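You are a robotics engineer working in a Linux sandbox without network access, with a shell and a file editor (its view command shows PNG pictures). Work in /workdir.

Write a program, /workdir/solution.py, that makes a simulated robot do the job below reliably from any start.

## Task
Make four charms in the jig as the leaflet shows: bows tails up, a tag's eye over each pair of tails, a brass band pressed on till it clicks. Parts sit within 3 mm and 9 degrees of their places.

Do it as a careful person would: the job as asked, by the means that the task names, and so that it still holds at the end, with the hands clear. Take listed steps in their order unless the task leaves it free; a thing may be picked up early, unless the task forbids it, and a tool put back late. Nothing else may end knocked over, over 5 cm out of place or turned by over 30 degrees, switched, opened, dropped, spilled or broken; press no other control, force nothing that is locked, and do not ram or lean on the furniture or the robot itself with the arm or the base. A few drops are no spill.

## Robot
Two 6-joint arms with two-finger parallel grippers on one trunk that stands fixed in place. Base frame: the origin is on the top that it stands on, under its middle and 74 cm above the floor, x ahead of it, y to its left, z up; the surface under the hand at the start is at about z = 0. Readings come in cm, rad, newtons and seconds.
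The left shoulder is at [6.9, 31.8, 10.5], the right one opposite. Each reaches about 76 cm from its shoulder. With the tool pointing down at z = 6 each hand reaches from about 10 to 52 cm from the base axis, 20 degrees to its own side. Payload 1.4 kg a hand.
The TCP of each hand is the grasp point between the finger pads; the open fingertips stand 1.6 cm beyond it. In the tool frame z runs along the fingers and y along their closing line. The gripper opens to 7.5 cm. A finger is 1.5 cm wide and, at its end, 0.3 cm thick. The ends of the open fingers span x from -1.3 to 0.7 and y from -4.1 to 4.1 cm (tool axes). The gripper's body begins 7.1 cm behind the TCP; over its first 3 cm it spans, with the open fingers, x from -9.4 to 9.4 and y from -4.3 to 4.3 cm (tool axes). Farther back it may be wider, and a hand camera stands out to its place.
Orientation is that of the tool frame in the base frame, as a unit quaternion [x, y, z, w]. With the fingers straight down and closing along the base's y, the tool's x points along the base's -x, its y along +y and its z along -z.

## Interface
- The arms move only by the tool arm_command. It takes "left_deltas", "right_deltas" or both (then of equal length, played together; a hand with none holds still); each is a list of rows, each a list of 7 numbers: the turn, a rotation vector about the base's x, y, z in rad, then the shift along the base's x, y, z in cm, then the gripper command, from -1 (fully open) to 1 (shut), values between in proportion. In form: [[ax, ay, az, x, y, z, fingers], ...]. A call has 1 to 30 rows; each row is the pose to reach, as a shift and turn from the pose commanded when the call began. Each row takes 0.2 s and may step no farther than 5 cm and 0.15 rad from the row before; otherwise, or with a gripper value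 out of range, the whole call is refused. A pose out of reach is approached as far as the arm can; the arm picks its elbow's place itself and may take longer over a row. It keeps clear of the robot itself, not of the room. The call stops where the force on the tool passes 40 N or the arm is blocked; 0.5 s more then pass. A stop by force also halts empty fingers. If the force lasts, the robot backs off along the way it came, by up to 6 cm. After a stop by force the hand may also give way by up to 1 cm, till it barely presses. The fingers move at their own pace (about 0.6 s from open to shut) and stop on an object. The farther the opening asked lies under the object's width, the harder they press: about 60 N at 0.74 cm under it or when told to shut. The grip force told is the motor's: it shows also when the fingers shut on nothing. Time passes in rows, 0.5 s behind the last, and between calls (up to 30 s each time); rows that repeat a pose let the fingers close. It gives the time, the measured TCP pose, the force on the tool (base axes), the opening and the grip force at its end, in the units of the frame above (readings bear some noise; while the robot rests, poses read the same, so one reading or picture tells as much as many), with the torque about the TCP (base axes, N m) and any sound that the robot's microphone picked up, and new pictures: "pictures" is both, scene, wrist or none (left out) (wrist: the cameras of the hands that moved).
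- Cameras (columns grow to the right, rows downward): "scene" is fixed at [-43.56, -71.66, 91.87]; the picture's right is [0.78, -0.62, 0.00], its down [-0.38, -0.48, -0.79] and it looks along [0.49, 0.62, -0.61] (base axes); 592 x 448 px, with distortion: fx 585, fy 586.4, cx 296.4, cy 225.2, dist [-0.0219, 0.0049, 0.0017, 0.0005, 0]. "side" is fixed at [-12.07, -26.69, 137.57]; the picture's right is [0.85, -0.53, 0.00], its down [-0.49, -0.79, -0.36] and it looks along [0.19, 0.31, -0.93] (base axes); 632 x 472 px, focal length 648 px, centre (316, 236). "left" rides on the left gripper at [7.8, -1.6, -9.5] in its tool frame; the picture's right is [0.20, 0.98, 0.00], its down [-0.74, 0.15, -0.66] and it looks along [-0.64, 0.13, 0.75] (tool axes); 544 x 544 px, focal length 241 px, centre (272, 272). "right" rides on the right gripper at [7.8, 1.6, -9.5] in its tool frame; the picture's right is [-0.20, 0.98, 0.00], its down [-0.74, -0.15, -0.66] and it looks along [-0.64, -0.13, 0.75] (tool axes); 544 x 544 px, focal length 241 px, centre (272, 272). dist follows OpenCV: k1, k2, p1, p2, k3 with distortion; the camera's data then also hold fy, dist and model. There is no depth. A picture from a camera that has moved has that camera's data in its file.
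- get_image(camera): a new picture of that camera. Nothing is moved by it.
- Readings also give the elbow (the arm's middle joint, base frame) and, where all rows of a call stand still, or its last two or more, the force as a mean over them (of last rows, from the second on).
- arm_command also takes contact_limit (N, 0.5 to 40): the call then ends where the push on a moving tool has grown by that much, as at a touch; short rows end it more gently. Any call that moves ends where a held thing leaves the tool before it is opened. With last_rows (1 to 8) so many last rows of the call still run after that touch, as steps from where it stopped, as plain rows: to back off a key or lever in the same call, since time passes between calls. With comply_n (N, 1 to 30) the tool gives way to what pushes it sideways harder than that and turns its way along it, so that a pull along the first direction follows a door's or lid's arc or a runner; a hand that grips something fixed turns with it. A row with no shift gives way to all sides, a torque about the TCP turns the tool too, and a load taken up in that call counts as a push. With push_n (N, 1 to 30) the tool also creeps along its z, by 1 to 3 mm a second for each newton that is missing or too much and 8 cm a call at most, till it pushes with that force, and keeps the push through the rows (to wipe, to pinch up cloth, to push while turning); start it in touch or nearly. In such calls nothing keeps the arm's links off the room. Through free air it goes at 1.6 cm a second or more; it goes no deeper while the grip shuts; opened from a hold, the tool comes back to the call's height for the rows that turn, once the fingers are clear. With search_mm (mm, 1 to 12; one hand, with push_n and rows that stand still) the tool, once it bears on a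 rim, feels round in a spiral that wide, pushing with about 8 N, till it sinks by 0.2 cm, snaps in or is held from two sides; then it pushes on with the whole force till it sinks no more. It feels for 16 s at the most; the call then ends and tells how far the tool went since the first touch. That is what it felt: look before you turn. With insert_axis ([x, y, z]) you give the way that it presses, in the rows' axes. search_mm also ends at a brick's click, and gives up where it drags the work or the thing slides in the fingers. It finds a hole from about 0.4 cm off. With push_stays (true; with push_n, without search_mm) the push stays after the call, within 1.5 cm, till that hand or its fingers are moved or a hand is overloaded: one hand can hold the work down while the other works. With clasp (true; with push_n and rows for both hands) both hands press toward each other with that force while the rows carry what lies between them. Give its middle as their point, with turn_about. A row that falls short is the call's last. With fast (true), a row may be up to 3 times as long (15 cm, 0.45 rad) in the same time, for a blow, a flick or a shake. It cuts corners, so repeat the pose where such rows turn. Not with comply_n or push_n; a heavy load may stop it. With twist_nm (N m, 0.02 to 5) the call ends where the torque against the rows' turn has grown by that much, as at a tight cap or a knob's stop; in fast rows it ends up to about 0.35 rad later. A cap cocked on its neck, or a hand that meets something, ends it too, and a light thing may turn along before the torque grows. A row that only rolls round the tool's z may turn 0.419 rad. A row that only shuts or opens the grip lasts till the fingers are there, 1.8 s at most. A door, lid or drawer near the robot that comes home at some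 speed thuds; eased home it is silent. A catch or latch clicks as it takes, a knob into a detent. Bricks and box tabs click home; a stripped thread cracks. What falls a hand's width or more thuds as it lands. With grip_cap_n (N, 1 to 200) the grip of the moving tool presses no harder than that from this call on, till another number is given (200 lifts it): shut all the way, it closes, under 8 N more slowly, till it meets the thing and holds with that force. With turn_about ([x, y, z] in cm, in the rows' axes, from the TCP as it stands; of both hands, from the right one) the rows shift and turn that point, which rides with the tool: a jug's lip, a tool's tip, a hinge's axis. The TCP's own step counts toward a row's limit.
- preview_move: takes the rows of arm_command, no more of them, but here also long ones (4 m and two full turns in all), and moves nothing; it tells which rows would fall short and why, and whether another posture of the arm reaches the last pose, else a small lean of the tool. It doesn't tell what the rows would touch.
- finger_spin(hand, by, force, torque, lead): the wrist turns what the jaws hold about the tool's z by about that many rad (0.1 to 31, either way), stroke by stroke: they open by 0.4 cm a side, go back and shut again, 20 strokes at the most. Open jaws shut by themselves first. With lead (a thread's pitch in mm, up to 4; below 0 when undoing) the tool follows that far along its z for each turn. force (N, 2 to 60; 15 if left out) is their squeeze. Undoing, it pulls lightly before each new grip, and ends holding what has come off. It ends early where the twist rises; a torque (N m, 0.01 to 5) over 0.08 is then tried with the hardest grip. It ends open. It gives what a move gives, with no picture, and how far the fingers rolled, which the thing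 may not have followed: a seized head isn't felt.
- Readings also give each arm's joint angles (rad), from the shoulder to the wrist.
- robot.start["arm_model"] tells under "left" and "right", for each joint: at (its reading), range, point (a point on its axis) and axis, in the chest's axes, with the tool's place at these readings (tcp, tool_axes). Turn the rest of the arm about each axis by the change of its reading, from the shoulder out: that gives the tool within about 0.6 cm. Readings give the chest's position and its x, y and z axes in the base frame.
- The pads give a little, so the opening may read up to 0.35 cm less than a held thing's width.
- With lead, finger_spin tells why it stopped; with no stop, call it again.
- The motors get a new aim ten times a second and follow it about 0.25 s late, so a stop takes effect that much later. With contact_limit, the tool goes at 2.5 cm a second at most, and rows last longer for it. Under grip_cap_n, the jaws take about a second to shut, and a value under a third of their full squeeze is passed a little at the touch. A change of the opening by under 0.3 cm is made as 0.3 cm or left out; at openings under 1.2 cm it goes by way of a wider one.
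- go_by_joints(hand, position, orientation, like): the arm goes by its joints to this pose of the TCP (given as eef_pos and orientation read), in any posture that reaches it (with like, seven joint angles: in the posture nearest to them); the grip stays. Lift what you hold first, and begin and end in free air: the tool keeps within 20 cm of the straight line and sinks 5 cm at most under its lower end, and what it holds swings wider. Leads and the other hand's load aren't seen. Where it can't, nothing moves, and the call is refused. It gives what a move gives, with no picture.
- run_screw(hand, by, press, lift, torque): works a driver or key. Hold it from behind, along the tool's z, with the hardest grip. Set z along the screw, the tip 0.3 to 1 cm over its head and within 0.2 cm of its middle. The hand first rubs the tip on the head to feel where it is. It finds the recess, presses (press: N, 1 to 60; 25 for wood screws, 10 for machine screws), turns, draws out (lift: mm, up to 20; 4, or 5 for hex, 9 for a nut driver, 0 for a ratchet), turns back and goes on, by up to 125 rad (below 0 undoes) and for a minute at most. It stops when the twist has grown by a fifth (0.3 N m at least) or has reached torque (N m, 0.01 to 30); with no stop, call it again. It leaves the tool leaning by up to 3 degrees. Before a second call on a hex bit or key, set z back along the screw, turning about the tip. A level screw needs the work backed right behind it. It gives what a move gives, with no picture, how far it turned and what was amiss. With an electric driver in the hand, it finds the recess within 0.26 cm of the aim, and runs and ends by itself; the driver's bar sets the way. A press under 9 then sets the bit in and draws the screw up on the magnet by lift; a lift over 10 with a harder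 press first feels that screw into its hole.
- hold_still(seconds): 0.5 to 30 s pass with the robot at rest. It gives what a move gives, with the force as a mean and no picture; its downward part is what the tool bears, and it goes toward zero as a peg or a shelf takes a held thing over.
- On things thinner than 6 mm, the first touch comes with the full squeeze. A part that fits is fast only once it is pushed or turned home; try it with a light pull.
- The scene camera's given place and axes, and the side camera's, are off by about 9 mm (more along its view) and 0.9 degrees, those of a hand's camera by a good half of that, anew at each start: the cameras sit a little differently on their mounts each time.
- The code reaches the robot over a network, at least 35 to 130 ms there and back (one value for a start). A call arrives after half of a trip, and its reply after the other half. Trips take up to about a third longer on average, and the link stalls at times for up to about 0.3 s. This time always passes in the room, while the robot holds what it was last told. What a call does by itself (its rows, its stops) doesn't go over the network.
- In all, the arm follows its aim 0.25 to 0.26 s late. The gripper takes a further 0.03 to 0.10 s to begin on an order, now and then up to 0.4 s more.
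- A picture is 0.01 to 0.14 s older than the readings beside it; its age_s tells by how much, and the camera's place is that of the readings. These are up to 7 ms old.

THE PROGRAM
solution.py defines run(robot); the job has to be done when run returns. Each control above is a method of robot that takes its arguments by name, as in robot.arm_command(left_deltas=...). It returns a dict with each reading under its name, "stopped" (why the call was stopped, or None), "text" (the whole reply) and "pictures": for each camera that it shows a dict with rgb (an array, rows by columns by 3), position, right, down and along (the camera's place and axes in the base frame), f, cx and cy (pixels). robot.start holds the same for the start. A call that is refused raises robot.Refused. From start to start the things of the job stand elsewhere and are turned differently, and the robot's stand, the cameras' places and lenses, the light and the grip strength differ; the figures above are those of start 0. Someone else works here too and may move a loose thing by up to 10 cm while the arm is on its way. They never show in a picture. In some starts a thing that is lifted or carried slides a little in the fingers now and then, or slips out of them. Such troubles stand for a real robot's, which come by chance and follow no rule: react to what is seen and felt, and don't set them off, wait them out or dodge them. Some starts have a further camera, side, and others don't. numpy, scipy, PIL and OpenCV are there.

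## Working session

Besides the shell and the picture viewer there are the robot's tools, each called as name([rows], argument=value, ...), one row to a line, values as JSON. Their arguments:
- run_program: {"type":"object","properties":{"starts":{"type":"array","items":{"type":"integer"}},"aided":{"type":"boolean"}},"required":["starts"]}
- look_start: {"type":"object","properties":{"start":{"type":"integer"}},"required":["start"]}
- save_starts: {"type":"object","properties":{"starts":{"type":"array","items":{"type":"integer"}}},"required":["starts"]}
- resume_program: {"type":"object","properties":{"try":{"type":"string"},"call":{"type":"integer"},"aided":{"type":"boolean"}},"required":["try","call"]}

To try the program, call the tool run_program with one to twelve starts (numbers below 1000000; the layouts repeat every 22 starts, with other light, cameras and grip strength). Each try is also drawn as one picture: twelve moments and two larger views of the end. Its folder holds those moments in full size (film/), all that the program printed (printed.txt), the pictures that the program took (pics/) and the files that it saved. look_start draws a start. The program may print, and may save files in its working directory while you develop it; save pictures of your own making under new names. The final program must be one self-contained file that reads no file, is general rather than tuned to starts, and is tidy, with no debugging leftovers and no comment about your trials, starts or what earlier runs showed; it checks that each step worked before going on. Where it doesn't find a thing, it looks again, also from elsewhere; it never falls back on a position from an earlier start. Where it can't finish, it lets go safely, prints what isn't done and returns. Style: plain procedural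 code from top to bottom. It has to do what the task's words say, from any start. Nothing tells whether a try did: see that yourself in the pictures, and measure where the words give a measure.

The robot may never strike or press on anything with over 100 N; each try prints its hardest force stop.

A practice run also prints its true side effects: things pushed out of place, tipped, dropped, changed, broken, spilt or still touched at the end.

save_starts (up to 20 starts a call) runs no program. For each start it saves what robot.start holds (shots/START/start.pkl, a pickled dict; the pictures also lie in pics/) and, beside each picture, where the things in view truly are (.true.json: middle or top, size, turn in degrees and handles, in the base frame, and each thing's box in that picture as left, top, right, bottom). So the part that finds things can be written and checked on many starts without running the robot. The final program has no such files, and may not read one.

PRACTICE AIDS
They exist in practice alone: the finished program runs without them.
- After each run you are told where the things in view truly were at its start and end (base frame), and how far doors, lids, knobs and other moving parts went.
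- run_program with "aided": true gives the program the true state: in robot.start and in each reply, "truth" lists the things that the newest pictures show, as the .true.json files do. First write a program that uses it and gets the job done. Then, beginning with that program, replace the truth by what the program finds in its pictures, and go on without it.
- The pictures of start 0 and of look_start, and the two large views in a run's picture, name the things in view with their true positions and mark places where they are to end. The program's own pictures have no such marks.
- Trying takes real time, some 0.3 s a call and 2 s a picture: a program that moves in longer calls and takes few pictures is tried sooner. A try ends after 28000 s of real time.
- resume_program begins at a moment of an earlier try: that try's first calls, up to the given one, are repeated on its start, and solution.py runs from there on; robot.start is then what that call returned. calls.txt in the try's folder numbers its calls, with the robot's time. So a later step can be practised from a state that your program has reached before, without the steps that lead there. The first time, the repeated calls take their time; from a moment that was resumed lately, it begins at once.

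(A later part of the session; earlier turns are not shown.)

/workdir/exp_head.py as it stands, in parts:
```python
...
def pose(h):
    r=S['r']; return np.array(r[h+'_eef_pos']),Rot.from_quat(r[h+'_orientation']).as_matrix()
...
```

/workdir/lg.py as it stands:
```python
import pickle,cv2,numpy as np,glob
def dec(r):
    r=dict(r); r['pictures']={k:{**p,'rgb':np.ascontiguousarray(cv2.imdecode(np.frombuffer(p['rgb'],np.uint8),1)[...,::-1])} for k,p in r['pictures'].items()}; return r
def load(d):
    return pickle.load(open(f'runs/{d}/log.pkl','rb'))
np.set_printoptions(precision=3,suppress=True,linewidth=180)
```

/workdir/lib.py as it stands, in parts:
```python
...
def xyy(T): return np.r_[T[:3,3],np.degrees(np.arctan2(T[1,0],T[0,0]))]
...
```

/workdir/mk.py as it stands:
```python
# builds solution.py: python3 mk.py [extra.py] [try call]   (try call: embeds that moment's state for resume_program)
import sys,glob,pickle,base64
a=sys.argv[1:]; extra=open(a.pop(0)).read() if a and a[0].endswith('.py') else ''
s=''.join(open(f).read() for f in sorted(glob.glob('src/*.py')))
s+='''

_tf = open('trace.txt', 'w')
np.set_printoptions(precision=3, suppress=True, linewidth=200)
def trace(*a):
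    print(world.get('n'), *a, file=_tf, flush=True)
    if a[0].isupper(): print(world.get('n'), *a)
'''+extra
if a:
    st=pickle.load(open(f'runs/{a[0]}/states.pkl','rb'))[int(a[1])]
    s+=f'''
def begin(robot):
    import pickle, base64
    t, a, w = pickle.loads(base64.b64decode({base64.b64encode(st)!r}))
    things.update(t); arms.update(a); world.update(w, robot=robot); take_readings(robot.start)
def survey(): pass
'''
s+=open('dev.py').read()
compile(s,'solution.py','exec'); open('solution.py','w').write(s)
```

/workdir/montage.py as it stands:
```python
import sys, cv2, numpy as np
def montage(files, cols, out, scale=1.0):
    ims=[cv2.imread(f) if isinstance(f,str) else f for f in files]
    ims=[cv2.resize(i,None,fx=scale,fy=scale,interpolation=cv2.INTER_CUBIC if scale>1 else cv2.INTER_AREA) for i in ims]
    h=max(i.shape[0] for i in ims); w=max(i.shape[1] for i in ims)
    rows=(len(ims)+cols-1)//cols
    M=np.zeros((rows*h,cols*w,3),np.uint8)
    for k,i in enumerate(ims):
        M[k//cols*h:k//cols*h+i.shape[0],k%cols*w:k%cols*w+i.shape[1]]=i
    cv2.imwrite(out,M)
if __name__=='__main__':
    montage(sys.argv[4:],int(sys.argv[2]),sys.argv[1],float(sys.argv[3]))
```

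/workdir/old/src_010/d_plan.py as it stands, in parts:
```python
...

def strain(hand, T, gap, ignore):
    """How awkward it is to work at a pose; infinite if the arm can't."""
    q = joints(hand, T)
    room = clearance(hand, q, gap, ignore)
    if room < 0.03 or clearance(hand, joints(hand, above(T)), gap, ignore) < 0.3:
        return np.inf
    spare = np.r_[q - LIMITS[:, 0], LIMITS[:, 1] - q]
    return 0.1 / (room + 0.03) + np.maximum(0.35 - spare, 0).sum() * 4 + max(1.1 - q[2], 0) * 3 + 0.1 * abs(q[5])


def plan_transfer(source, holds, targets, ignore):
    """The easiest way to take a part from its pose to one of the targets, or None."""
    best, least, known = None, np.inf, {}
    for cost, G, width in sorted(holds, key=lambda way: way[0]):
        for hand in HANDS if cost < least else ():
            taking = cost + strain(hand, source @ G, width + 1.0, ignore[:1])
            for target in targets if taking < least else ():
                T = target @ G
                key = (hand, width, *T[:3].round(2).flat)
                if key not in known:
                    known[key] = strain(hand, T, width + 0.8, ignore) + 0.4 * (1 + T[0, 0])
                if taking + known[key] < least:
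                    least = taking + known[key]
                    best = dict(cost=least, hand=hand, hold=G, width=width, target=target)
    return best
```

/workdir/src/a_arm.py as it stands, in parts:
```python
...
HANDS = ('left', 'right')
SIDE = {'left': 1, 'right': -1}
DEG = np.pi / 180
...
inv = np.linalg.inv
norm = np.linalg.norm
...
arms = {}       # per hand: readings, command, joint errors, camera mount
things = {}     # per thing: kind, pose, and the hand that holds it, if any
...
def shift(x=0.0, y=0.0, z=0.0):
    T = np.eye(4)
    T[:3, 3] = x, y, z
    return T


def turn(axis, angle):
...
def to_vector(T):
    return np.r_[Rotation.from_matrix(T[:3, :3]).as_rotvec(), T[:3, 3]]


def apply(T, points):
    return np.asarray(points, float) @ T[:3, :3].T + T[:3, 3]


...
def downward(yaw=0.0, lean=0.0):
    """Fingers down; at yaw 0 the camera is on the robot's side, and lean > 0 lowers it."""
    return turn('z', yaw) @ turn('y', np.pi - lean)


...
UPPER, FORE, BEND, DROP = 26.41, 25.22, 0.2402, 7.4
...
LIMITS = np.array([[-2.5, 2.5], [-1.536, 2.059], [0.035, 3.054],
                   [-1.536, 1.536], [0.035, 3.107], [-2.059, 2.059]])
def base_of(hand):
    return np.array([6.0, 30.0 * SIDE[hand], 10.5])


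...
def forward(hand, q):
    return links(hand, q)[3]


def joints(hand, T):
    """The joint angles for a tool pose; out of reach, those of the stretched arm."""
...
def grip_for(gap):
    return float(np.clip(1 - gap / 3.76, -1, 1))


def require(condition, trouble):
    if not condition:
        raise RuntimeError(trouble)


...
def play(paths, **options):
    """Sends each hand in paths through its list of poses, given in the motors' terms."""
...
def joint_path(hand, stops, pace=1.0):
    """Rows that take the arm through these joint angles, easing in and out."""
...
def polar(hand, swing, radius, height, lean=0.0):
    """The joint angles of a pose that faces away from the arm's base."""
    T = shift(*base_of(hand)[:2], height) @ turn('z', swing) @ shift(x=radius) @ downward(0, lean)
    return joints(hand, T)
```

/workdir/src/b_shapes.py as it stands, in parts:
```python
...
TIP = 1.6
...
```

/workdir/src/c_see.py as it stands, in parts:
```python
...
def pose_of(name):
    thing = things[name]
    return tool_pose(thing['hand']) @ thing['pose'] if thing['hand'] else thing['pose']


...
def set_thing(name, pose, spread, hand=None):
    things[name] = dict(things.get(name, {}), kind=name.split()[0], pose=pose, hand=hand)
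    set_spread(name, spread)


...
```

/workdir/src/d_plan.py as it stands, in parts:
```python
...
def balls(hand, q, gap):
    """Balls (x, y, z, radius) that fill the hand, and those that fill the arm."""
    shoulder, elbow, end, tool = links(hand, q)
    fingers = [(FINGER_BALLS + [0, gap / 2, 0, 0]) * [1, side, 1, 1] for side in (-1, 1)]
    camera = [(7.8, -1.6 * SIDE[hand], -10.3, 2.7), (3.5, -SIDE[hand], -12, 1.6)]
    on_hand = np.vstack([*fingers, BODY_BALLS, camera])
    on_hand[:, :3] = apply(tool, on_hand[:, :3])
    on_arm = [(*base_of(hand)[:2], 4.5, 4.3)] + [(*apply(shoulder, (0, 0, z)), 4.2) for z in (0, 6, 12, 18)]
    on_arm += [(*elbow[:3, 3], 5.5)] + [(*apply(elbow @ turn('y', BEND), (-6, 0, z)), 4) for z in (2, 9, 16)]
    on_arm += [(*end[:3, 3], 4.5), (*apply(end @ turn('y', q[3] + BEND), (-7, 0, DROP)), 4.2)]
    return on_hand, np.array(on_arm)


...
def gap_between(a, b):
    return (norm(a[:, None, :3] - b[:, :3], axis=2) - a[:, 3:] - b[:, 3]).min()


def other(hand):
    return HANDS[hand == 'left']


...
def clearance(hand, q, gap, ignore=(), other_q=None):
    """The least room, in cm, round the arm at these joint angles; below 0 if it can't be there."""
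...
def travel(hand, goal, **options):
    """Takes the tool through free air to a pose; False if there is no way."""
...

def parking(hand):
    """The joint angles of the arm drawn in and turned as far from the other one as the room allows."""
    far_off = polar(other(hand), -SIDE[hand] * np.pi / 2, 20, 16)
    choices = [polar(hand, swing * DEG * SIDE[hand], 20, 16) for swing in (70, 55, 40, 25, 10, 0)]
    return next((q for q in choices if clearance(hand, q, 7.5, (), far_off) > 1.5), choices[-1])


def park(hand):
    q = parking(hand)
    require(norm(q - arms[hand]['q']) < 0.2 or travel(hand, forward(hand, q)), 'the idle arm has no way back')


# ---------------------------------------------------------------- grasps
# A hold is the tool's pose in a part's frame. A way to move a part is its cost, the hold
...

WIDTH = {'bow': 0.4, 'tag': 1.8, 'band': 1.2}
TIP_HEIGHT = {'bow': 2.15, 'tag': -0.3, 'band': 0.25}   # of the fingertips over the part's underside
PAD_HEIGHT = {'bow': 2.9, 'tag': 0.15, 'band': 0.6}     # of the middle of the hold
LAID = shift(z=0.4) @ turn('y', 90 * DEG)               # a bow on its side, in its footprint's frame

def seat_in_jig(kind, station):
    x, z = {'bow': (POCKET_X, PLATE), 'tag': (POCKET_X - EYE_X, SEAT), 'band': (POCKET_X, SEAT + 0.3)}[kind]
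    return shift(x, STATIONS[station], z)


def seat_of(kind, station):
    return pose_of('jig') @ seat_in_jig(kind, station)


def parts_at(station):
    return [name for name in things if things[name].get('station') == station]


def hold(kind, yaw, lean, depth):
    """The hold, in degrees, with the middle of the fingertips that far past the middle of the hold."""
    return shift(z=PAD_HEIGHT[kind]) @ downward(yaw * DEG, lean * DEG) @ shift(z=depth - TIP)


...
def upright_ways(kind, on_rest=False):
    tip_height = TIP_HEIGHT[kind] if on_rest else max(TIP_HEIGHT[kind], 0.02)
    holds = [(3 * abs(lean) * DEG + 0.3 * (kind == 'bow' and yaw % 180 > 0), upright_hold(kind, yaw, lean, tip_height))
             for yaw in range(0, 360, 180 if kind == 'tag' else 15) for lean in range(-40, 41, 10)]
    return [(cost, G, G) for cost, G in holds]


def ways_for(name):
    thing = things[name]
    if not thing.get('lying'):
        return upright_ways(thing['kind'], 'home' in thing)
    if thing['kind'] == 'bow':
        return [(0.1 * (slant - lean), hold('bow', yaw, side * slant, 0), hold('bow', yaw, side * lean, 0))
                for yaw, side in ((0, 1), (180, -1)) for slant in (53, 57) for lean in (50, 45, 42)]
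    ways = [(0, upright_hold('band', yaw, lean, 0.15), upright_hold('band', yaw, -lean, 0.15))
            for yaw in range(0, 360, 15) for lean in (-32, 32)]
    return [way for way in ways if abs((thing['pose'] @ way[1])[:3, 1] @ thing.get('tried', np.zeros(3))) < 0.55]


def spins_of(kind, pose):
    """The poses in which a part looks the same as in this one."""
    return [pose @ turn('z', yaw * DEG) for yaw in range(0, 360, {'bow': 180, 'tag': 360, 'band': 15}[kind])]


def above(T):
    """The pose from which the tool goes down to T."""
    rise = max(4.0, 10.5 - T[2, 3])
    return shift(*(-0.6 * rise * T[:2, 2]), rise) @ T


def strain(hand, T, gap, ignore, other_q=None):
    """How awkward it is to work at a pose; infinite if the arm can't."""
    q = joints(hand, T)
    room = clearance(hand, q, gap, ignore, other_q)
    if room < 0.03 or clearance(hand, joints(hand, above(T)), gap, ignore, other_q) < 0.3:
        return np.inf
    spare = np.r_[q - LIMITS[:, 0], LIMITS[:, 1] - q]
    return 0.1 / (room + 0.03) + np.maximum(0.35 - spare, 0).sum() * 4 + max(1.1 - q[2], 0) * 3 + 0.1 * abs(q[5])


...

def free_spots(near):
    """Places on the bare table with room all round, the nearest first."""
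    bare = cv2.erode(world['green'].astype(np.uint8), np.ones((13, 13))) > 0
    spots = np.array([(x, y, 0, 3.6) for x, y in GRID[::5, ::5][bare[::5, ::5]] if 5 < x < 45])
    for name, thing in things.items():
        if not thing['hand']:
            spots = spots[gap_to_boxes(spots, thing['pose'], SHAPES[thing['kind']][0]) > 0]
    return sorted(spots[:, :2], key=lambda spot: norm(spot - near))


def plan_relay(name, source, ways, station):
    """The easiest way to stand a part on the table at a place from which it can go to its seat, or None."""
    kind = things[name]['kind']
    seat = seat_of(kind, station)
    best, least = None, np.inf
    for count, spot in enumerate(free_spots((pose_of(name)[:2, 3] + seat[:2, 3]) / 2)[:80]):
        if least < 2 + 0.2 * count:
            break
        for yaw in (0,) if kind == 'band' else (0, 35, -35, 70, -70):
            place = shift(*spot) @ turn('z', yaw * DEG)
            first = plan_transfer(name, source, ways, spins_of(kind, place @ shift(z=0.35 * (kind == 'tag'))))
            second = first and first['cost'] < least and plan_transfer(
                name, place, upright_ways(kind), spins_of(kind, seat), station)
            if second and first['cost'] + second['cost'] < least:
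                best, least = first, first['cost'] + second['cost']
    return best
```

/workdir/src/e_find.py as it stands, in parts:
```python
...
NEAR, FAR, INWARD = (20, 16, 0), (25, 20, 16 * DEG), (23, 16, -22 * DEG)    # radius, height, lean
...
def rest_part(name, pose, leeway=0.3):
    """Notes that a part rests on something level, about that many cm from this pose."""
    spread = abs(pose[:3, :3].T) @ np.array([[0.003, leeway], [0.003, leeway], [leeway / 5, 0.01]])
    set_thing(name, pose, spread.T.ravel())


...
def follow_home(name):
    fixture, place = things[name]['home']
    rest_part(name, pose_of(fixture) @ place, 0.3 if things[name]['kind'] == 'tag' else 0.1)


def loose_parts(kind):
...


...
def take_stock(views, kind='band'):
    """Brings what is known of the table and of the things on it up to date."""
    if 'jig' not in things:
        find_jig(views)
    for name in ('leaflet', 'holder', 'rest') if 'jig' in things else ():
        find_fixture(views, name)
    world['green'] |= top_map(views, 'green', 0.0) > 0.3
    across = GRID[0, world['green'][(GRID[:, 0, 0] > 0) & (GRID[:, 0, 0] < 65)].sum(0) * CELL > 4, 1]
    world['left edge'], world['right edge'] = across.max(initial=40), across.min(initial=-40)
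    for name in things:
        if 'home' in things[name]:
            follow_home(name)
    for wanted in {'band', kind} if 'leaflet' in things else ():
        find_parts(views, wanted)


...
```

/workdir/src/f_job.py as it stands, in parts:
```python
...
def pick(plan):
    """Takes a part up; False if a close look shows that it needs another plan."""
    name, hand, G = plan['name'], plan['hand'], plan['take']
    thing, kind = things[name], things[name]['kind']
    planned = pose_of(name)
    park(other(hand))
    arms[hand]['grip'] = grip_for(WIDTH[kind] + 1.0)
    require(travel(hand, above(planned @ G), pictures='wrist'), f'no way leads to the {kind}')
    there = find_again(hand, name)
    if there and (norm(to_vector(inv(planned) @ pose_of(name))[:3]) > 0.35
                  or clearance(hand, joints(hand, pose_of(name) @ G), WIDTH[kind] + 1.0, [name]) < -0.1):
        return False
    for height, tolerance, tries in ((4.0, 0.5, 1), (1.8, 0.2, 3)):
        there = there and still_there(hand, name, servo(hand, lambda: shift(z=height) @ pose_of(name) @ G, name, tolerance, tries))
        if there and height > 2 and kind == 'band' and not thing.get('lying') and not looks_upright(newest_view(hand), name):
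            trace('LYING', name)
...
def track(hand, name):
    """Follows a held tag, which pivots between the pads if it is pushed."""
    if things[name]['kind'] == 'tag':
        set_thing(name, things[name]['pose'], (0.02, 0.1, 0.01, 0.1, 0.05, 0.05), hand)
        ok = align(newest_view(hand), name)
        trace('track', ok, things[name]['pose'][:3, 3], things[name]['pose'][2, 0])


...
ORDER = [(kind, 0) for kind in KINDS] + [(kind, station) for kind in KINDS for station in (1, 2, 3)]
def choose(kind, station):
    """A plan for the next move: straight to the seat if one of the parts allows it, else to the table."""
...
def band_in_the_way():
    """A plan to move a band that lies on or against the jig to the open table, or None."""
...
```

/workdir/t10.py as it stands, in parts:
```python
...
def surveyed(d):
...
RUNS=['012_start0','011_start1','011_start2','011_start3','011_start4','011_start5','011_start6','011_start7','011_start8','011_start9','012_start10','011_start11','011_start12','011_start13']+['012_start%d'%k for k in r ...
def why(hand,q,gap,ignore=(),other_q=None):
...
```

View /workdir/v/a.png

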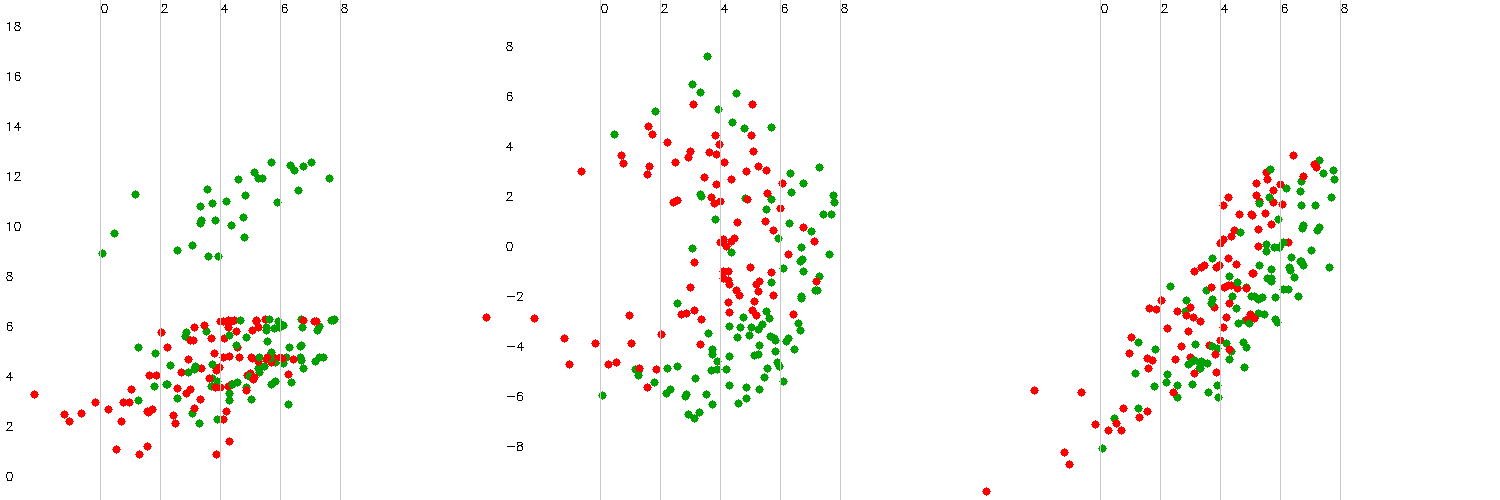

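```bash
cd /workdir && cp -r src old/src_013 && python3 - <<'EOF'
import re
p='src/d_plan.py'; s=open(p).read()
a=s.index("def parking(hand):"); b=s.index("# ---------------------------------------------------------------- grasps")
s=s[:a]+'''def parking(hand):
    """The joint angles of the arm drawn in and turned as far from the other one as the room allows."""
    far_off = polar(other(hand), -SIDE[hand] * np.pi / 2, 20, 16)
    choices = [polar(hand, swing * DEG * SIDE[hand], 20, 16) for swing in (70, 55, 40, 25, 10, 0)]
    return next((q for q in choices if clearance(hand, q, 7.5, (), far_off) > 1.5), choices[-1])


def park(hand):
    q = arms[hand]['parking']
    require(norm(q - arms[hand]['q']) < 0.2 or travel(hand, forward(hand, q)), 'the idle arm has no way back')


'''+s[b:]
s=s.replace('''WIDTH = {'bow': 0.4, 'tag': 1.8, 'band': 1.2}
''','')
a=s.index("def hold(kind, yaw, lean, depth):"); b=s.index("def ways_for(name):")
s=s[:a]+'''def width_in(name, G):
    """How wide a part is between the fingers in that hold."""
    return {'bow': 0.4, 'tag': 1.8 + 3.4 * abs(G[0, 1]), 'band': 1.2}[things[name]['kind']]


def hold(kind, yaw, lean, depth):
    """The hold, in degrees, with the middle of the fingertips that far past the middle of the hold."""
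    return shift(z=PAD_HEIGHT[kind]) @ downward(yaw * DEG, lean * DEG) @ shift(z=depth - TIP)


def upright_hold(kind, yaw, lean, tip_height):
    drop = PAD_HEIGHT[kind] - tip_height - 0.6 * abs(np.sin(lean * DEG))
    return hold(kind, yaw, lean, drop / np.cos(lean * DEG))


def upright_ways(kind, on_rest=False):
    ways = []
    for yaw in range(0, 360, 90 if kind == 'tag' else 15):
        crosswise = kind != 'band' and yaw % 180 > 0
        low = on_rest and not (kind == 'tag' and crosswise)
        for lean in range(-40, 41, 10):
            G = upright_hold(kind, yaw, lean, TIP_HEIGHT[kind] if low else max(TIP_HEIGHT[kind], 0.02))
            for aside in (0, -0.3, 0.3) if kind == 'band' and abs(lean) < 25 else (0,):
                cost = 3 * abs(lean) * DEG + crosswise * {'tag': 1.5}.get(kind, 0.3) + 5 * abs(aside)
                ways.append((cost, G @ shift(x=aside), G @ shift(x=aside)))
    return ways


'''+s[b:]
a=s.index("def strain(hand"); b=s.index("def free_spots(near):")
s=s[:a]+'''def strain(hand, T, gap, ignore):
    """How awkward it is to work at a pose; infinite if the arm can't."""
    q, idle = joints(hand, T), arms[other(hand)]['parking']
    room = clearance(hand, q, gap, ignore, idle)
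    if room < 0.03 or clearance(hand, joints(hand, above(T)), gap, ignore, idle) < 0.3:
        return np.inf
    spare = np.r_[q - LIMITS[:, 0], LIMITS[:, 1] - q]
    return 0.1 / (room + 0.03) + np.maximum(0.35 - spare, 0).sum() * 4 + max(1.1 - q[2], 0) * 3 + 0.1 * abs(q[5])


def takings(name, source, ways):
    """The ways, each with its hand, in which a part can be taken from source; the easiest first."""
    found = [(cost + strain(hand, source @ take, width_in(name, take) + 1.0, [name]), hand, take, put)
             for cost, take, put in ways for hand in HANDS]
    return sorted([taking for taking in found if taking[0] < np.inf], key=lambda taking: taking[0])


def plan_transfer(name, choices, targets, station=None):
    """The easiest of these takings to bring a part to one of the targets, or None."""
    best, least, known = None, np.inf, {}
    ignore = [name] + ([] if station is None else parts_at(station))
    for cost, hand, take, put in choices:
        for target in targets if cost < least else ():
            T = target @ put
            key = (hand, *T[:3].round(2).flat)
            if key not in known:
                known[key] = strain(hand, T, width_in(name, put) + 0.8, ignore) + 0.4 * (1 + T[0, 0])
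            if cost + known[key] < least:
                least = cost + known[key]
                best = dict(cost=least, name=name, hand=hand, take=take, put=put, target=target, station=station)
    return best


'''+s[b:]
a=s.index("def plan_relay(")
s=s[:a]+'''def plan_relay(name, choices, station):
    """The easiest of these takings to stand a part on the table where it can go on to its seat, or None."""
    kind = things[name]['kind']
    seats = spins_of(kind, seat_of(kind, station))
    onward = upright_ways(kind)
    if not choices or not plan_transfer(name, [(cost, hand, G, G) for cost, G, _ in onward for hand in HANDS], seats, station):
        return None
    best, least = None, np.inf
    for count, spot in enumerate(free_spots((pose_of(name)[:2, 3] + seats[0][:2, 3]) / 2)[:60]):
        if least < 3 + 0.4 * count:
            break
        for yaw in (0,) if kind == 'band' else (0, 35, -35, 70, -70):
            place = shift(*spot) @ turn('z', yaw * DEG)
            first = plan_transfer(name, choices, spins_of(kind, place @ shift(z=0.35 * (kind == 'tag'))))
            second = first and first['cost'] < least and plan_transfer(name, takings(name, place, onward), seats, station)
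            if second and first['cost'] + second['cost'] < least:
                best, least = first, first['cost'] + second['cost']
    return best
'''
open(p,'w').write(s)

p='src/e_find.py'; s=open(p).read()
s=s.replace('''    for name in things:
        if 'home' in things[name]:
            follow_home(name)
    for wanted''','''    for name in things:
        if 'home' in things[name]:
            follow_home(name)
    for hand in HANDS:
        arms[hand]['parking'] = parking(hand)
    for wanted''')
open(p,'w').write(s)
EOF
grep -n "WIDTH\|plan_transfer\|plan_relay\|strain(" src/e_find.py src/f_job.py | cut -c1-190
```

```text
src/f_job.py:82:    width = WIDTH[things[name]['kind']]
src/f_job.py:92:    arms[hand]['grip'] = grip_for(WIDTH[kind] + 1.0)
src/f_job.py:96:                  or clearance(hand, joints(hand, pose_of(name) @ G), WIDTH[kind] + 1.0, [name]) < -0.1):
src/f_job.py:140:    set_fingers(hand, WIDTH[things[name]['kind']] + 1.0)
src/f_job.py:175:        if abs(slope()) > 0.06 and strain(hand, plan['target'] @ level, WIDTH[kind] + 0.8, parts_at(station)) < np.inf:
src/f_job.py:219:        set_fingers(hand, WIDTH['band'] + 0.9)
src/f_job.py:229:    set_fingers(hand, WIDTH[kind] + 0.9)
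src/f_job.py:253:    plans = [plan_transfer(name, pose_of(name), ways_for(name), seats, station)
src/f_job.py:258:    relays = (plan_relay(name, pose_of(name), ways_for(name), station) for name in names if things[name]['doubt'] < limit)
src/f_job.py:266:        plan = room < 1.5 and things[name]['doubt'] < 5 and plan_relay(name, pose_of(name), ways_for(name), 1)
src/f_job.py:285:            plan = plan_relay(name, None, [(0, G, G)], station)
```

```bash
cd /workdir && python3 - <<'EOF'
p='src/d_plan.py'; s=open(p).read()
s=s.replace('''    ways = []
    for yaw in range(0, 360, 90 if kind == 'tag' else 15):
        crosswise = kind != 'band' and yaw % 180 > 0
        low = on_rest and not (kind == 'tag' and crosswise)
        for lean in range(-40, 41, 10):
            G = upright_hold(kind, yaw, lean, TIP_HEIGHT[kind] if low else max(TIP_HEIGHT[kind], 0.02))
            for aside in (0, -0.3, 0.3) if kind == 'band' and abs(lean) < 25 else (0,):
                cost = 3 * abs(lean) * DEG + crosswise * {'tag': 1.5}.get(kind, 0.3) + 5 * abs(aside)
                ways.append((cost, G @ shift(x=aside), G @ shift(x=aside)))
    return ways
''','''    tip_height = TIP_HEIGHT[kind] if on_rest else max(TIP_HEIGHT[kind], 0.02)
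    ways = []
    for yaw in range(0, 360, 90 if kind == 'tag' else 15):
        for lean in range(-40, 41, 10):
            for aside in (0, -0.3, 0.3) if kind == 'band' and abs(lean) < 25 else (0,):
                G = turn('z', yaw * DEG) @ shift(x=aside) @ upright_hold(kind, 0, lean, tip_height)
                ways.append((3 * abs(lean) * DEG + 5 * abs(aside) + ASKEW_COST[kind] * (yaw % 180 > 0), G, G))
    return ways
''')
s=s.replace('''LAID = shift''','''ASKEW_COST = {'bow': 0.3, 'tag': 1.5, 'band': 0.0}      # of a hold with the fingers not closing along y
LAID = shift''')
open(p,'w').write(s)
p='src/f_job.py'; s=open(p).read()
s=s.replace("width = WIDTH[things[name]['kind']]","width = things[name]['width']")
s=s.replace("""    planned = pose_of(name)
    park(other(hand))
    arms[hand]['grip'] = grip_for(WIDTH[kind] + 1.0)""","""    planned = pose_of(name)
    thing['width'] = width_in(name, G)
    park(other(hand))
    arms[hand]['grip'] = grip_for(thing['width'] + 1.0)""")
s=s.replace("WIDTH[kind] + 1.0, [name])","thing['width'] + 1.0, [name])")
s=s.replace("WIDTH[things[name]['kind']] + 1.0","things[name]['width'] + 1.0")
s=s.replace("level, WIDTH[kind] + 0.8","level, things[name]['width'] + 0.8")
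s=s.replace("WIDTH['band'] + 0.9","things[plan['name']]['width'] + 0.9")
s=s.replace("WIDTH[kind] + 0.9","things[name]['width'] + 0.9")
s=s.replace("""    plans = [plan_transfer(name, pose_of(name), ways_for(name), seats, station)
             for name in names if not things[name].get('lying')]""","""    choices = {name: takings(name, pose_of(name), ways_for(name)) for name in names}
    plans = [plan_transfer(name, choices[name], seats, station) for name in names if not things[name].get('lying')]""")
s=s.replace("plan_relay(name, pose_of(name), ways_for(name), station)","plan_relay(name, choices[name], station)")
s=s.replace("""        plan = room < 1.5 and things[name]['doubt'] < 5 and plan_relay(name, pose_of(name), ways_for(name), 1)
        if plan:
            return plan
""","""        if room < 1.5 and things[name]['doubt'] < 5:
            plan = plan_relay(name, takings(name, pose_of(name), ways_for(name)), 1)
            if plan:
                return plan
""")
s=s.replace("plan_relay(name, None, [(0, G, G)], station)","plan_relay(name, [(0, hand, G, G)], station)")
s=s.replace("""        set_thing(name, things[name]['pose'], (0.02, 0.1, 0.01, 0.1, 0.05, 0.05), hand)
""","""        pose = things[name]['pose']
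        set_thing(name, pose, (abs(pose[:3, :3].T) @ [[0.02, 0.1], [0.1, 0.05], [0.01, 0.05]]).T.ravel(), hand)
""")
open(p,'w').write(s)
EOF
cat > t9.py <<'EOF'
# offline: cached survey, then the plans
from t10 import *
for a in sys.argv[1:]:
    d=RUNS[int(a)]; surveyed(d)
    for h in HANDS: arms[h]['parking']=parking(h)
    out=[len(loose_parts('band'))]
    def f(p): return '-' if not p else '%s%.1f%s%s'%(p['hand'][0],p['cost'],'E' if p['name'][0]=='t' and abs(p['take'][0,1])>.5 else '','' if p['station'] is not None else '>(%d,%d,%d)'%tuple(xyy(p['target'])[[0,1,3]]))
    t0=time.time()
    for _ in range(4):
        p=band_in_the_way()
        if not p: break
        out.append('clr '+f(p)); rest_part(p['name'],p['target'])
    for kind,st in ORDER:
        o=kind[:2]+str(st)+':'
        for _ in range(3):
            p=choose(kind,st); o+=f(p)
            if not p: break
            if p['station'] is None: rest_part(p['name'],shift(z=-p['target'][2,3])@p['target']); things[p['name']].pop('home',None)
            else: things[p['name']].update(station=st,home=('jig',seat_in_jig(kind,st))); break
        out.append(o)
    print(a,*out,'%.0fs'%(time.time()-t0),flush=True)
EOF
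export OMP_NUM_THREADS=1 OPENBLAS_NUM_THREADS=1; (timeout 560 python3 t9.py 0 1 2 3 4 5 6 7 8 9 10 > v/a.txt 2>&1 &  timeout 560 python3 t9.py 11 12 13 14 15 16 17 18 19 20 21 > v/b.txt 2>&1; wait); cat v/a.txt v/b.txt | cut -c1-260
```

```text
0 4 bo0:l0.2 ta0:l0.4 ba0:l0.4 bo1:l0.2 bo2:l0.6 bo3:l0.7 ta1:l0.4 ta2:l1.2 ta3:r0.6 ba1:l0.5 ba2:l0.5 ba3:r0.5 11s
1 3 bo0:l0.2 ta0:l0.5 ba0:l0.4 bo1:l0.3 bo2:l0.3 bo3:l0.7 ta1:l3.4E ta2:r2.9E ta3:r0.4 ba1:l0.4 ba2:r1.3 ba3:- 6s
2 4 clr l1.7>(27,17,135) bo0:l0.5 ta0:l2.5E ba0:l0.5 bo1:l0.5 bo2:l0.3 bo3:l0.7 ta1:l2.5E ta2:l0.4 ta3:l1.0 ba1:l0.4 ba2:l0.4 ba3:l0.4 10s
3 4 bo0:r0.3 ta0:r0.5 ba0:r0.5 bo1:r0.3 bo2:r0.3 bo3:r0.9 ta1:r0.5 ta2:r0.5 ta3:r2.5E ba1:r0.4 ba2:r0.4 ba3:r0.4 10s
4 4 bo0:l0.5 ta0:r0.4 ba0:r0.5 bo1:r0.9 bo2:r1.6 bo3:r2.4 ta1:r0.4 ta2:r0.4 ta3:r0.4 ba1:r0.4 ba2:r0.4 ba3:r0.4 10s
5 4 bo0:l0.2 ta0:l2.1 ba0:l0.4 bo1:l0.2 bo2:l0.3 bo3:l0.4 ta1:r1.0 ta2:r0.5 ta3:- ba1:l0.6 ba2:r0.5 ba3:r1.0 8s
6 4 bo0:r0.4 ta0:r0.5 ba0:r0.5 bo1:r0.8 bo2:r1.4 bo3:r2.2 ta1:r0.5 ta2:r0.5 ta3:r2.5E ba1:r0.4 ba2:r0.4 ba3:r0.4 8s
7 4 bo0:l0.2 ta0:r0.4 ba0:r0.5 bo1:l0.3 bo2:l0.8 bo3:l1.9 ta1:r0.4 ta2:r0.4 ta3:r0.9 ba1:r0.5 ba2:r1.8 ba3:r0.4 8s
8 4 bo0:l0.2 ta0:l0.5 ba0:l0.4 bo1:l0.3 bo2:l0.3 bo3:l0.3 ta1:l0.5 ta2:r1.6 ta3:r0.5 ba1:l0.4 ba2:l0.5 ba3:r0.6 11s
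9 4 bo0:l0.2 ta0:l1.0 ba0:l0.4 bo1:l0.2 bo2:l0.2 bo3:l0.3 ta1:l0.5 ta2:r1.0 ta3:r0.5 ba1:l1.1 ba2:r0.9 ba3:l0.5 10s
10 4 bo0:l0.8 ta0:r2.4>(25,12,-35)l3.8E ba0:l0.6 bo1:l0.6 bo2:l0.3 bo3:l0.3 ta1:- ta2:l0.5 ta3:l0.5 ba1:l0.6 ba2:l2.2 ba3:r1.3 13s
11 4 clr r0.7>(32,-20,14) bo0:r0.3 ta0:r0.4 ba0:r0.5 bo1:r0.3 bo2:r0.6 bo3:r0.8 ta1:r0.4 ta2:r0.4 ta3:r0.4 ba1:r0.5 ba2:r0.5 ba3:r0.4 12s
12 4 clr r1.3>(32,-15,14) bo0:r0.3 ta0:r0.4 ba0:r0.4 bo1:r0.3 bo2:r0.8 bo3:r1.2 ta1:r0.4 ta2:r0.4 ta3:r0.4 ba1:r0.4 ba2:r0.4 ba3:r0.4 10s
13 4 clr l0.7>(35,20,-30) bo0:l0.2 ta0:l0.5 ba0:l0.4 bo1:l0.3 bo2:l0.3 bo3:l0.3 ta1:l0.6 ta2:l1.0 ta3:r1.0 ba1:l0.5 ba2:l0.4 ba3:r1.0 9s
14 4 bo0:l0.6 ta0:l2.4E ba0:l0.5 bo1:l0.3 bo2:l0.3 bo3:l0.4 ta1:l0.5 ta2:l1.0 ta3:r1.1 ba1:l0.4 ba2:l0.5 ba3:r0.7 10s
15 4 bo0:l0.3 ta0:r0.5 ba0:r0.5 bo1:l0.3 bo2:l0.9 bo3:l2.0 ta1:r1.0 ta2:r1.0 ta3:r1.0 ba1:r0.5 ba2:r0.5 ba3:r0.5 11s
16 4 clr r2.4>(35,-15,14) bo0:l0.4 ta0:r0.4 ba0:r0.4 bo1:r0.7 bo2:r1.1 bo3:r2.7 ta1:r0.5 ta2:r0.4 ta3:r0.4 ba1:r0.4 ba2:r0.4 ba3:r0.4 9s
17 4 clr l0.7>(32,10,45) bo0:l0.3 ta0:l0.5 ba0:l0.4 bo1:l0.3 bo2:l0.3 bo3:l0.4 ta1:l1.0 ta2:r1.5 ta3:r0.5 ba1:l1.0 ba2:l0.6 ba3:r0.6 11s
18 4 clr l1.2>(32,5,75) bo0:l0.2 ta0:r2.1 ba0:l0.5 bo1:l0.6 bo2:l0.6 bo3:l1.3 ta1:r1.0 ta2:r0.5 ta3:r0.5 ba1:l0.4 ba2:r0.5 ba3:r0.5 13s
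19 4 clr l3.4>(32,17,-14) clr l0.8>(32,12,105) bo0:l0.2 ta0:l2.9E ba0:l0.4 bo1:l0.2 bo2:l0.3 bo3:l0.6 ta1:l2.9 ta2:r1.5 ta3:r0.5 ba1:l0.4 ba2:l0.6 ba3:l0.6 17s
20 4 bo0:l0.2 ta0:l0.4 ba0:l0.5 bo1:l0.2 bo2:l0.3 bo3:l0.6 ta1:l0.5 ta2:l1.0 ta3:r0.5 ba1:l1.8 ba2:r1.4 ba3:l0.5 11s
21 4 clr l0.9>(15,17,150) bo0:l0.2 ta0:l2.9E ba0:l0.4 bo1:l0.2 bo2:l0.3 bo3:l0.6 ta1:l3.4E ta2:r1.0 ta3:r0.4 ba1:l2.7 ba2:l0.4 ba3:l1.3 12s
```

```bash
cd /workdir && cat > t12.py <<'EOF'
from t10 import *
def table(P,hand,ignore):
    for yaw in (0,90,180,270):
        o=[]
        for lean in range(-50,51,10):
            G=upright_hold('tag',yaw,lean,-.3); T=P@G; w=1.8+3.4*abs(G[0,1])+.8
            a=why(hand,joints(hand,T),w,ignore); b=why(hand,joints(hand,above(T)),w,ignore)
            w=min((a[1]-.03,a[0]),(b[1]-.3,'^'+b[0])); o.append('%s%.1f'%(w[1][:6],w[0]))
        print(hand,yaw,*o)
surveyed(RUNS[5]); table(pose_of('tag 8'),'right',['tag 8']); table(pose_of('tag 8'),'left',['tag 8'])
surveyed(RUNS[10]); print(xyy(seat_of('tag',1))); table(seat_of('tag',1),'left',[]); table(seat_of('tag',1),'right',[]); print(xyy(pose_of('leaflet')))
EOF
python3 t12.py | cut -c1-200
```

```text
right 0 ^lim9-1.5 ^lim9-1.4 ^lim9-1.4 self-0.7 ^self-2.1 ^self-3.1 self-2.9 ^self-3.6 ^self-6.5 self-6.2 ^lim11-2.0
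right 90 ^lim9-1.4 ^lim9-1.4 ^lim9-1.3 ^self-0.0 ^self-0.3 ^self-1.4 ^self-2.1 self-1.4 self-1.5 ^lim5-1.7 ^lim5-1.9
right 180 self-6.2 self-6.9 self-6.7 self-7.6 ^lim5-1.5 ^lim5-2.0 ^lim5-2.1 ^lim5-2.2 ^lim5-2.3 ^lim5-2.3 ^lim5-2.4
right 270 ^lim9-1.4 ^lim9-1.3 ^lim9-1.3 ^self-1.7 ^self-1.9 ^self-2.3 self-1.7 ^lim11-1.5 ^lim11-1.7 ^lim11-1.9 ^lim11-2.1
left 0 ^lim9-2.0 ^lim9-1.9 ^lim9-1.8 ^lim9-1.7 ^lim12-1.6 ^lim12-1.6 ^lim12-1.6 ^lim12-1.6 ^lim12-1.6 ^lim12-1.6 ^lim12-1.6
left 90 ^lim5-1.9 ^lim5-1.8 ^lim5-1.8 ^lim5-1.8 ^lim5-1.8 ^lim5-1.8 ^lim5-1.9 ^lim5-1.9 ^lim5-2.0 ^lim9-2.1 ^lim9-2.2
left 180 ^lim12-1.6 ^lim12-1.6 ^lim12-1.6 ^lim12-1.6 ^lim12-1.6 ^lim12-1.6 ^lim9-1.6 ^lim9-1.7 ^lim9-1.8 ^lim9-1.9 ^lim9-2.1
left 270 ^lim9-2.1 ^lim9-2.0 ^lim9-1.9 ^lim9-1.7 ^lim9-1.6 ^lim12-1.6 ^lim12-1.6 ^lim12-1.6 ^lim12-1.6 ^lim12-1.6 other-1.7
[15.291 28.838  2.599 -0.998]
left 0 leafle-3.9 leafle-1.6 ^lim9-1.4 self-2.7 self-4.3 ^self-4.7 ^self-4.4 ^self-5.0 ^self-7.7 self-7.0 ^lim5-2.3
left 90 ^lim9-1.4 ^lim9-1.3 self-1.7 self-2.2 ^self-2.9 ^self-3.1 self-3.0 self-3.1 ^lim5-1.7 ^lim5-1.9 ^lim5-2.1
left 180 ^lim0-1.9 ^lim0-1.9 ^lim0-1.8 ^lim9-1.7 ^lim11-1.7 ^lim11-2.2 ^lim11-2.3 ^lim11-2.4 ^lim11-2.4 ^lim11-2.4 ^lim11-2.4
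left 270 jig-1.5 ^lim9-1.4 ^lim9-1.3 self-1.5 ^self-2.3 ^self-3.1 self-2.9 self-2.8 ^lim11-1.5 ^lim11-1.8 ^lim11-2.0
right 0 ^lim9-1.8 ^lim9-1.7 ^lim9-1.7 ^lim12-1.6 ^lim12-1.6 ^lim12-1.6 ^lim12-1.6 ^lim12-1.6 ^lim12-1.6 ^lim12-1.6 ^lim9-1.6
right 90 ^lim9-2.2 ^lim9-2.0 ^lim9-1.9 ^lim9-1.8 ^lim9-1.6 ^lim12-1.6 ^lim12-1.6 ^lim12-1.6 ^lim12-1.6 other-4.2 other-3.2
right 180 ^lim9-1.6 ^lim12-1.6 ^lim12-1.6 ^lim12-1.6 ^lim12-1.6 ^lim12-1.6 ^lim12-1.6 ^lim9-1.6 ^lim9-1.7 ^lim9-1.7 ^lim9-1.9
right 270 ^lim11-2.3 ^lim11-2.3 ^lim11-2.3 ^lim11-2.3 ^lim11-2.3 ^lim11-2.3 ^lim11-2.3 ^lim11-2.3 ^lim11-2.3 ^lim11-2.3 ^lim11-2.4
[35.619 17.92   0.     3.104]
```

```bash
cd /workdir && cat > x_prev.py <<'EOF'

def run(robot):
    import pickle
    begin(robot)
    out = []
    rng = np.random.default_rng(1)
    def ask(hand, T, gap, tag):
        aim = arms[hand]['aim']
        row = [*map(float, to_vector(T @ inv(aim))[:3]), *map(float, (T - aim)[:3, 3]), grip_for(gap)]
        try: text = robot.preview_move(**{hand + '_deltas': [row]})['text']
        except robot.Refused as e: text = 'REFUSED ' + str(e)
        out.append((hand, T, joints(hand, T), gap, text, tag, arms[other(hand)]['q']))
    def inside(q): return min((q - LIMITS[:, 0]).min(), (LIMITS[:, 1] - q).min(), q[2] - BEND - 0.2) > 0.02
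    for gap in (2.8, 6.2):
        for h in HANDS: arms[h]['grip'] = grip_for(gap)
        play({hand: joint_path(hand, [polar(hand, 0.0, *NEAR)]) for hand in HANDS})
        for hand in HANDS:
            n = 0
            while n < 130:
                r, sw, z = rng.uniform(6, 14), rng.uniform(-0.6, 0.6), rng.choice([2.8, 4, 4, 7, 10.5, 10.5])
                yaw = rng.uniform(-0.5, 0.5) + (gap > 5) * rng.choice([-1.57, 1.57])
                T = shift(*base_of(hand)[:2], z) @ turn('z', sw) @ shift(x=r) @ turn('z', yaw) @ downward(0, rng.uniform(-35, 10) * DEG)
                q = joints(hand, T)
                if not inside(q): continue
                a, b = balls(hand, q, gap)
                if not -3 < gap_between(a, b[:5]) < 0.8: continue
                n += 1
                ask(hand, T, gap, 'self')
    play({'left': joint_path('left', [polar('left', 70 * DEG, *NEAR)])})
    play({'right': joint_path('right', [polar('right', 65 * DEG, 30, 16, 20 * DEG)])})
    n = 0
    while n < 160:
        T = shift(rng.uniform(11, 18), rng.uniform(24, 36), rng.choice([3.6, 3.6, 7, 10.5])) @ downward(rng.uniform(80, 100) * DEG, rng.uniform(30, 55) * DEG)
        q = joints('right', T)
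        if not inside(q): continue
        a, b = balls('right', q, 6.2)
        if not -2 < gap_between(np.vstack([a, b[3:]]), np.vstack(balls('left', arms['left']['q'], 6.2))) < 3.5: continue
        n += 1
        ask('right', T, 6.2, 'cross')
    pickle.dump(out, open('prev.pkl', 'wb'))
EOF
python3 mk.py x_prev.py
```

```text
(no output)
```

run_program(starts=[10], aided=true)

```text
start 10: the program ran to its end; ended at 51 s after 684 calls; force stops 0; side effects: none; picture: runs/014_start10/film.png
truly, at the start (base frame, cm): stiff-tailed bow middle [7.6, 59.5, 2.8], turned -68.0 degrees; blank tag middle [10.4, 1.4, 2.0], turned 2.0 degrees; stiff-tailed bow middle [10.3, 52.8, 2.8], turned -68.0 degrees; blank tag middle [10.5, -3.0, 2.0], turned 2.0 degrees; stiff-tailed bow middle [13.5, 61.9, 2.8], turned -68.0 degrees; blank tag middle [10.7, -7.4, 2.0], turned 2.0 degrees; stiff-tailed bow middle [16.2, 55.2, 2.8], turned -68.0 degrees; blank tag middle [10.8, -11.8, 2.0], turned 2.0 degrees; brass crimp band middle [26.5, -18.7, 0.5], turned 49.0 degrees; brass crimp band middle [28.6, 4.3, 0.5], turned 0.0 degrees; brass crimp band middle [22.2, 7.7, 0.5], turned -84.0 degrees; brass crimp band middle [18.8, -20.6, 0.5], turned -126.0 degrees; leaflet middle [45.3, 18.9, 13.3], turned -86.0 degrees; box of crimp bands middle [53.6, -19.0, 4.0], turned -96.0 degrees; bow holder middle [11.9, 57.3, 0.8], turned -68.0 degrees; tag rest middle [13.6, -5.1, 0.9], turned -88.0 degrees
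truly, at the end (base frame, cm): stiff-tailed bow middle [7.6, 59.5, 2.8], turned -68.0 degrees; blank tag middle [10.4, 1.4, 2.0], turned 2.0 degrees; stiff-tailed bow middle [10.3, 52.8, 2.8], turned -68.0 degrees; blank tag middle [10.5, -3.0, 2.0], turned 2.0 degrees; stiff-tailed bow middle [13.5, 61.9, 2.8], turned -68.0 degrees; blank tag middle [10.7, -7.4, 2.0], turned 2.0 degrees; stiff-tailed bow middle [16.2, 55.2, 2.8], turned -68.0 degrees; blank tag middle [10.8, -11.8, 2.0], turned 2.0 degrees; brass crimp band middle [26.5, -18.7, 0.5], turned 49.0 degrees; brass crimp band middle [28.6, 4.3, 0.5], turned 0.0 degrees; brass crimp band middle [22.2, 7.7, 0.5], turned -84.0 degrees; brass crimp band middle [18.8, -20.6, 0.5], turned -126.0 degrees; tag rest middle [13.6, -5.1, 0.9], turned -88.0 degrees; bow holder middle [11.9, 57.3, 0.8], turned -68.0 degrees; leaflet middle [45.3, 18.9, 13.3], turned -86.0 degrees; box of crimp bands middle [53.6, -19.0, 4.0], turned -96.0 degrees
calls 685 real 226 cpu 3
```

```bash
cd /workdir && cat > t11.py <<'EOF'
from lib import *
import collections,re
o=pickle.load(open('runs/014_start10/prev.pkl','rb'))
c=collections.defaultdict(list)
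for h,T,q,gap,t,tag,oq in o:
    a,b=balls(h,q,gap)
    if tag=='self': b=b[:5]
    else: b=np.vstack(balls('left',oq,gap)[::-1])
    D=norm(a[:,None,:3]-b[:,:3],axis=2)-a[:,3:]-b[:,3]
    i,j=np.unravel_index(D.argmin(),D.shape)
    part='cam' if i==len(a)-2 else 'brk' if i==len(a)-1 else 'body' if i>=len(a)-10 else 'fing'
    m=re.search(r'row 1: ([^;]*);',t)
    c[(tag,part,int(j))].append((D.min(),'' if 'every' in t else 'x' if 'meet' in t or 'other' in m.group(1) else '?'))
print(collections.Counter(re.search(r'row 1: ([^;]*);',x[4]).group(1) for x in o if 'every' not in x[4]))
for k in sorted(c):
    v=np.array([g for g,_ in c[k]]); x=np.array([s=='x' for _,s in c[k]]); ok=np.array([s=='' for _,s in c[k]])
    print(k,' '.join('%.1f:%d/%d'%(lo,(ok&(v>=lo)&(v<lo+.5)).sum(),((ok|x)&(v>=lo)&(v<lo+.5)).sum()) for lo in np.arange(-3,4,.5) if ((v>=lo)&(v<lo+.5)).any()))
EOF
python3 t11.py 2>&1 | cut -c1-300 | head -30
```

```text
Counter({"the arm would meet the robot's body": 330, 'the arm would meet the other arm': 93})
('cross', 'body', 2) -2.0:0/1 0.0:0/2 0.5:0/1
('cross', 'body', 3) -0.5:0/1 1.0:0/1
('cross', 'fing', 0) -2.0:0/3 -1.5:0/4 -1.0:0/3 -0.5:0/1 0.0:0/6 0.5:0/1 1.0:0/1 1.5:1/3 2.0:1/1 2.5:1/1 3.0:1/1
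('cross', 'fing', 1) -2.0:0/12 -1.5:0/7 -1.0:0/13 -0.5:0/9 0.0:0/10 0.5:0/13 1.0:2/9 1.5:6/8 2.0:3/4 2.5:2/2 3.0:2/2
('cross', 'fing', 2) -2.0:0/1 -1.5:0/3 -1.0:0/3 -0.5:0/3 0.0:1/3 0.5:4/8 1.0:3/5 1.5:4/5 2.0:4/4 2.5:3/3 3.0:2/2
('self', 'body', 1) -3.0:0/5 -2.5:0/6 -2.0:0/5 -1.5:0/6 -1.0:0/2 -0.5:0/3 0.0:0/4
('self', 'body', 2) -3.0:0/2 -2.0:0/2 -1.5:0/1
('self', 'brk', 2) -3.0:0/2 -2.5:0/2 -2.0:0/2 -1.5:0/1
('self', 'brk', 3) -3.0:2/3 -2.0:2/2
('self', 'cam', 1) -3.0:0/3 -2.5:0/3 -2.0:0/4 -1.5:0/1 -1.0:1/2 -0.5:1/1
('self', 'cam', 2) -3.0:4/42 -2.5:8/25 -2.0:9/21 -1.5:15/20 -1.0:12/16 -0.5:21/21 0.0:14/14 0.5:7/7
('self', 'cam', 3) -3.0:9/13 -2.5:9/10 -2.0:9/13 -1.5:8/8 -1.0:10/12 -0.5:9/9 0.0:6/6 0.5:4/4
('self', 'fing', 0) -1.5:0/1
('self', 'fing', 1) -3.0:0/18 -2.5:0/21 -2.0:0/23 -1.5:0/17 -1.0:0/18 -0.5:0/11 0.0:1/20 0.5:11/17
('self', 'fing', 2) -3.0:0/4 -2.5:0/8 -2.0:2/9 -1.5:6/11 -1.0:9/11 -0.5:8/8 0.0:14/14 0.5:6/6
```

```bash
cd /workdir && python3 - <<'EOF'
p='src/d_plan.py'; s=open(p).read()
s=s.replace("on_arm = [(*base_of(hand)[:2], 4.5, 4.3)] + [(*apply(shoulder, (0, 0, z)), 4.2) for z in (0, 6, 12, 18)]",
"on_arm = [(*base_of(hand)[:2], 4.5, 4.3)]\n    on_arm += [(*apply(shoulder, (0, 0, z)), r) for z, r in ((0, 4.7), (6, 3.2), (12, 3), (18, 3.5))]")
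open(p,'w').write(s)
EOF
cat > t12.py <<'EOF'
from t10 import *
def table(P,hand,ignore,yaws,offs,leans):
    for yaw in yaws:
      for off in offs:
        o=[]
        for lean in leans:
            G=shift(x=off)@upright_hold('tag',yaw,lean,0.02); T=P@G; w=1.8+3.4*abs(G[0,1])+.8
            r=[why(hand,joints(hand,shift(z=z)@T),w,ignore) for z in (0,2.5)]
            o.append('%d:'%lean+'/'.join('%s%.1f'%(a[0][:4],a[1]) for a in r))
        print(hand,yaw,off,*o)
surveyed(RUNS[5]); table(pose_of('tag 8'),'right',['tag 8'],(0,90),(0,),range(-35,-9,5))
surveyed(RUNS[10]); table(seat_of('tag',1),'left',[],(0,),(0,.5,1),range(-35,-14,5));table(seat_of('tag',1),'left',[],(90,270),(0,),range(-35,36,10)); table(seat_of('tag',1),'right',[],(90,),(0,),range(35,61,5))
EOF
python3 t12.py | cut -c1-250
```

```text
right 0 0 -35:rest0.3/rest2.7 -30:rest0.3/rest2.7 -25:rest0.4/self1.7 -20:self0.4/self0.6 -15:self-0.5/self-0.4 -10:self-1.1/self-1.2
right 90 0 -35:rest0.9/self1.0 -30:rest0.9/self0.6 -25:self0.6/self0.2 -20:self0.2/self-0.2 -15:self-0.2/self-0.6 -10:self-0.6/self-0.9
left 0 0 -35:leaf-0.1/leaf1.1 -30:self0.7/self1.3 -25:self-0.5/self0.2 -20:self-1.6/self-0.9 -15:self-2.6/self-2.0
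left 0 0.5 -35:leaf-0.5/leaf0.7 -30:jig1.0/self1.8 -25:self-0.0/self0.6 -20:self-1.2/self-0.5 -15:self-2.2/self-1.6
left 0 1 -35:leaf-1.0/leaf0.3 -30:leaf0.6/leaf1.8 -25:self0.4/self1.0 -20:self-0.7/self-0.1 -15:self-1.8/self-1.3
left 90 0 -35:self-1.9/self-2.4 -25:self-2.5/self-2.8 -15:self-3.0/self-3.0 -5:self-3.2/self-3.1 5:self-3.4/self-3.1 15:self-3.6/self-3.0 25:lim5-1.1/lim5-1.1 35:lim5-1.4/lim5-1.4
left 270 0 -35:self-0.8/self-1.2 -25:self-1.7/self-1.9 -15:self-2.4/self-2.4 -5:self-3.0/self-2.9 5:self-3.4/self-3.2 15:self-3.5/self-3.3 25:self-3.4/self-3.2 35:lim1-1.2/lim1-1.2
right 90 0 35:othe-5.0/othe-4.1 40:othe-4.5/othe-3.7 45:othe-4.0/othe-3.4 50:othe-3.4/othe-3.0 55:othe-2.7/othe-2.6 60:jig-2.4/othe-2.1
```

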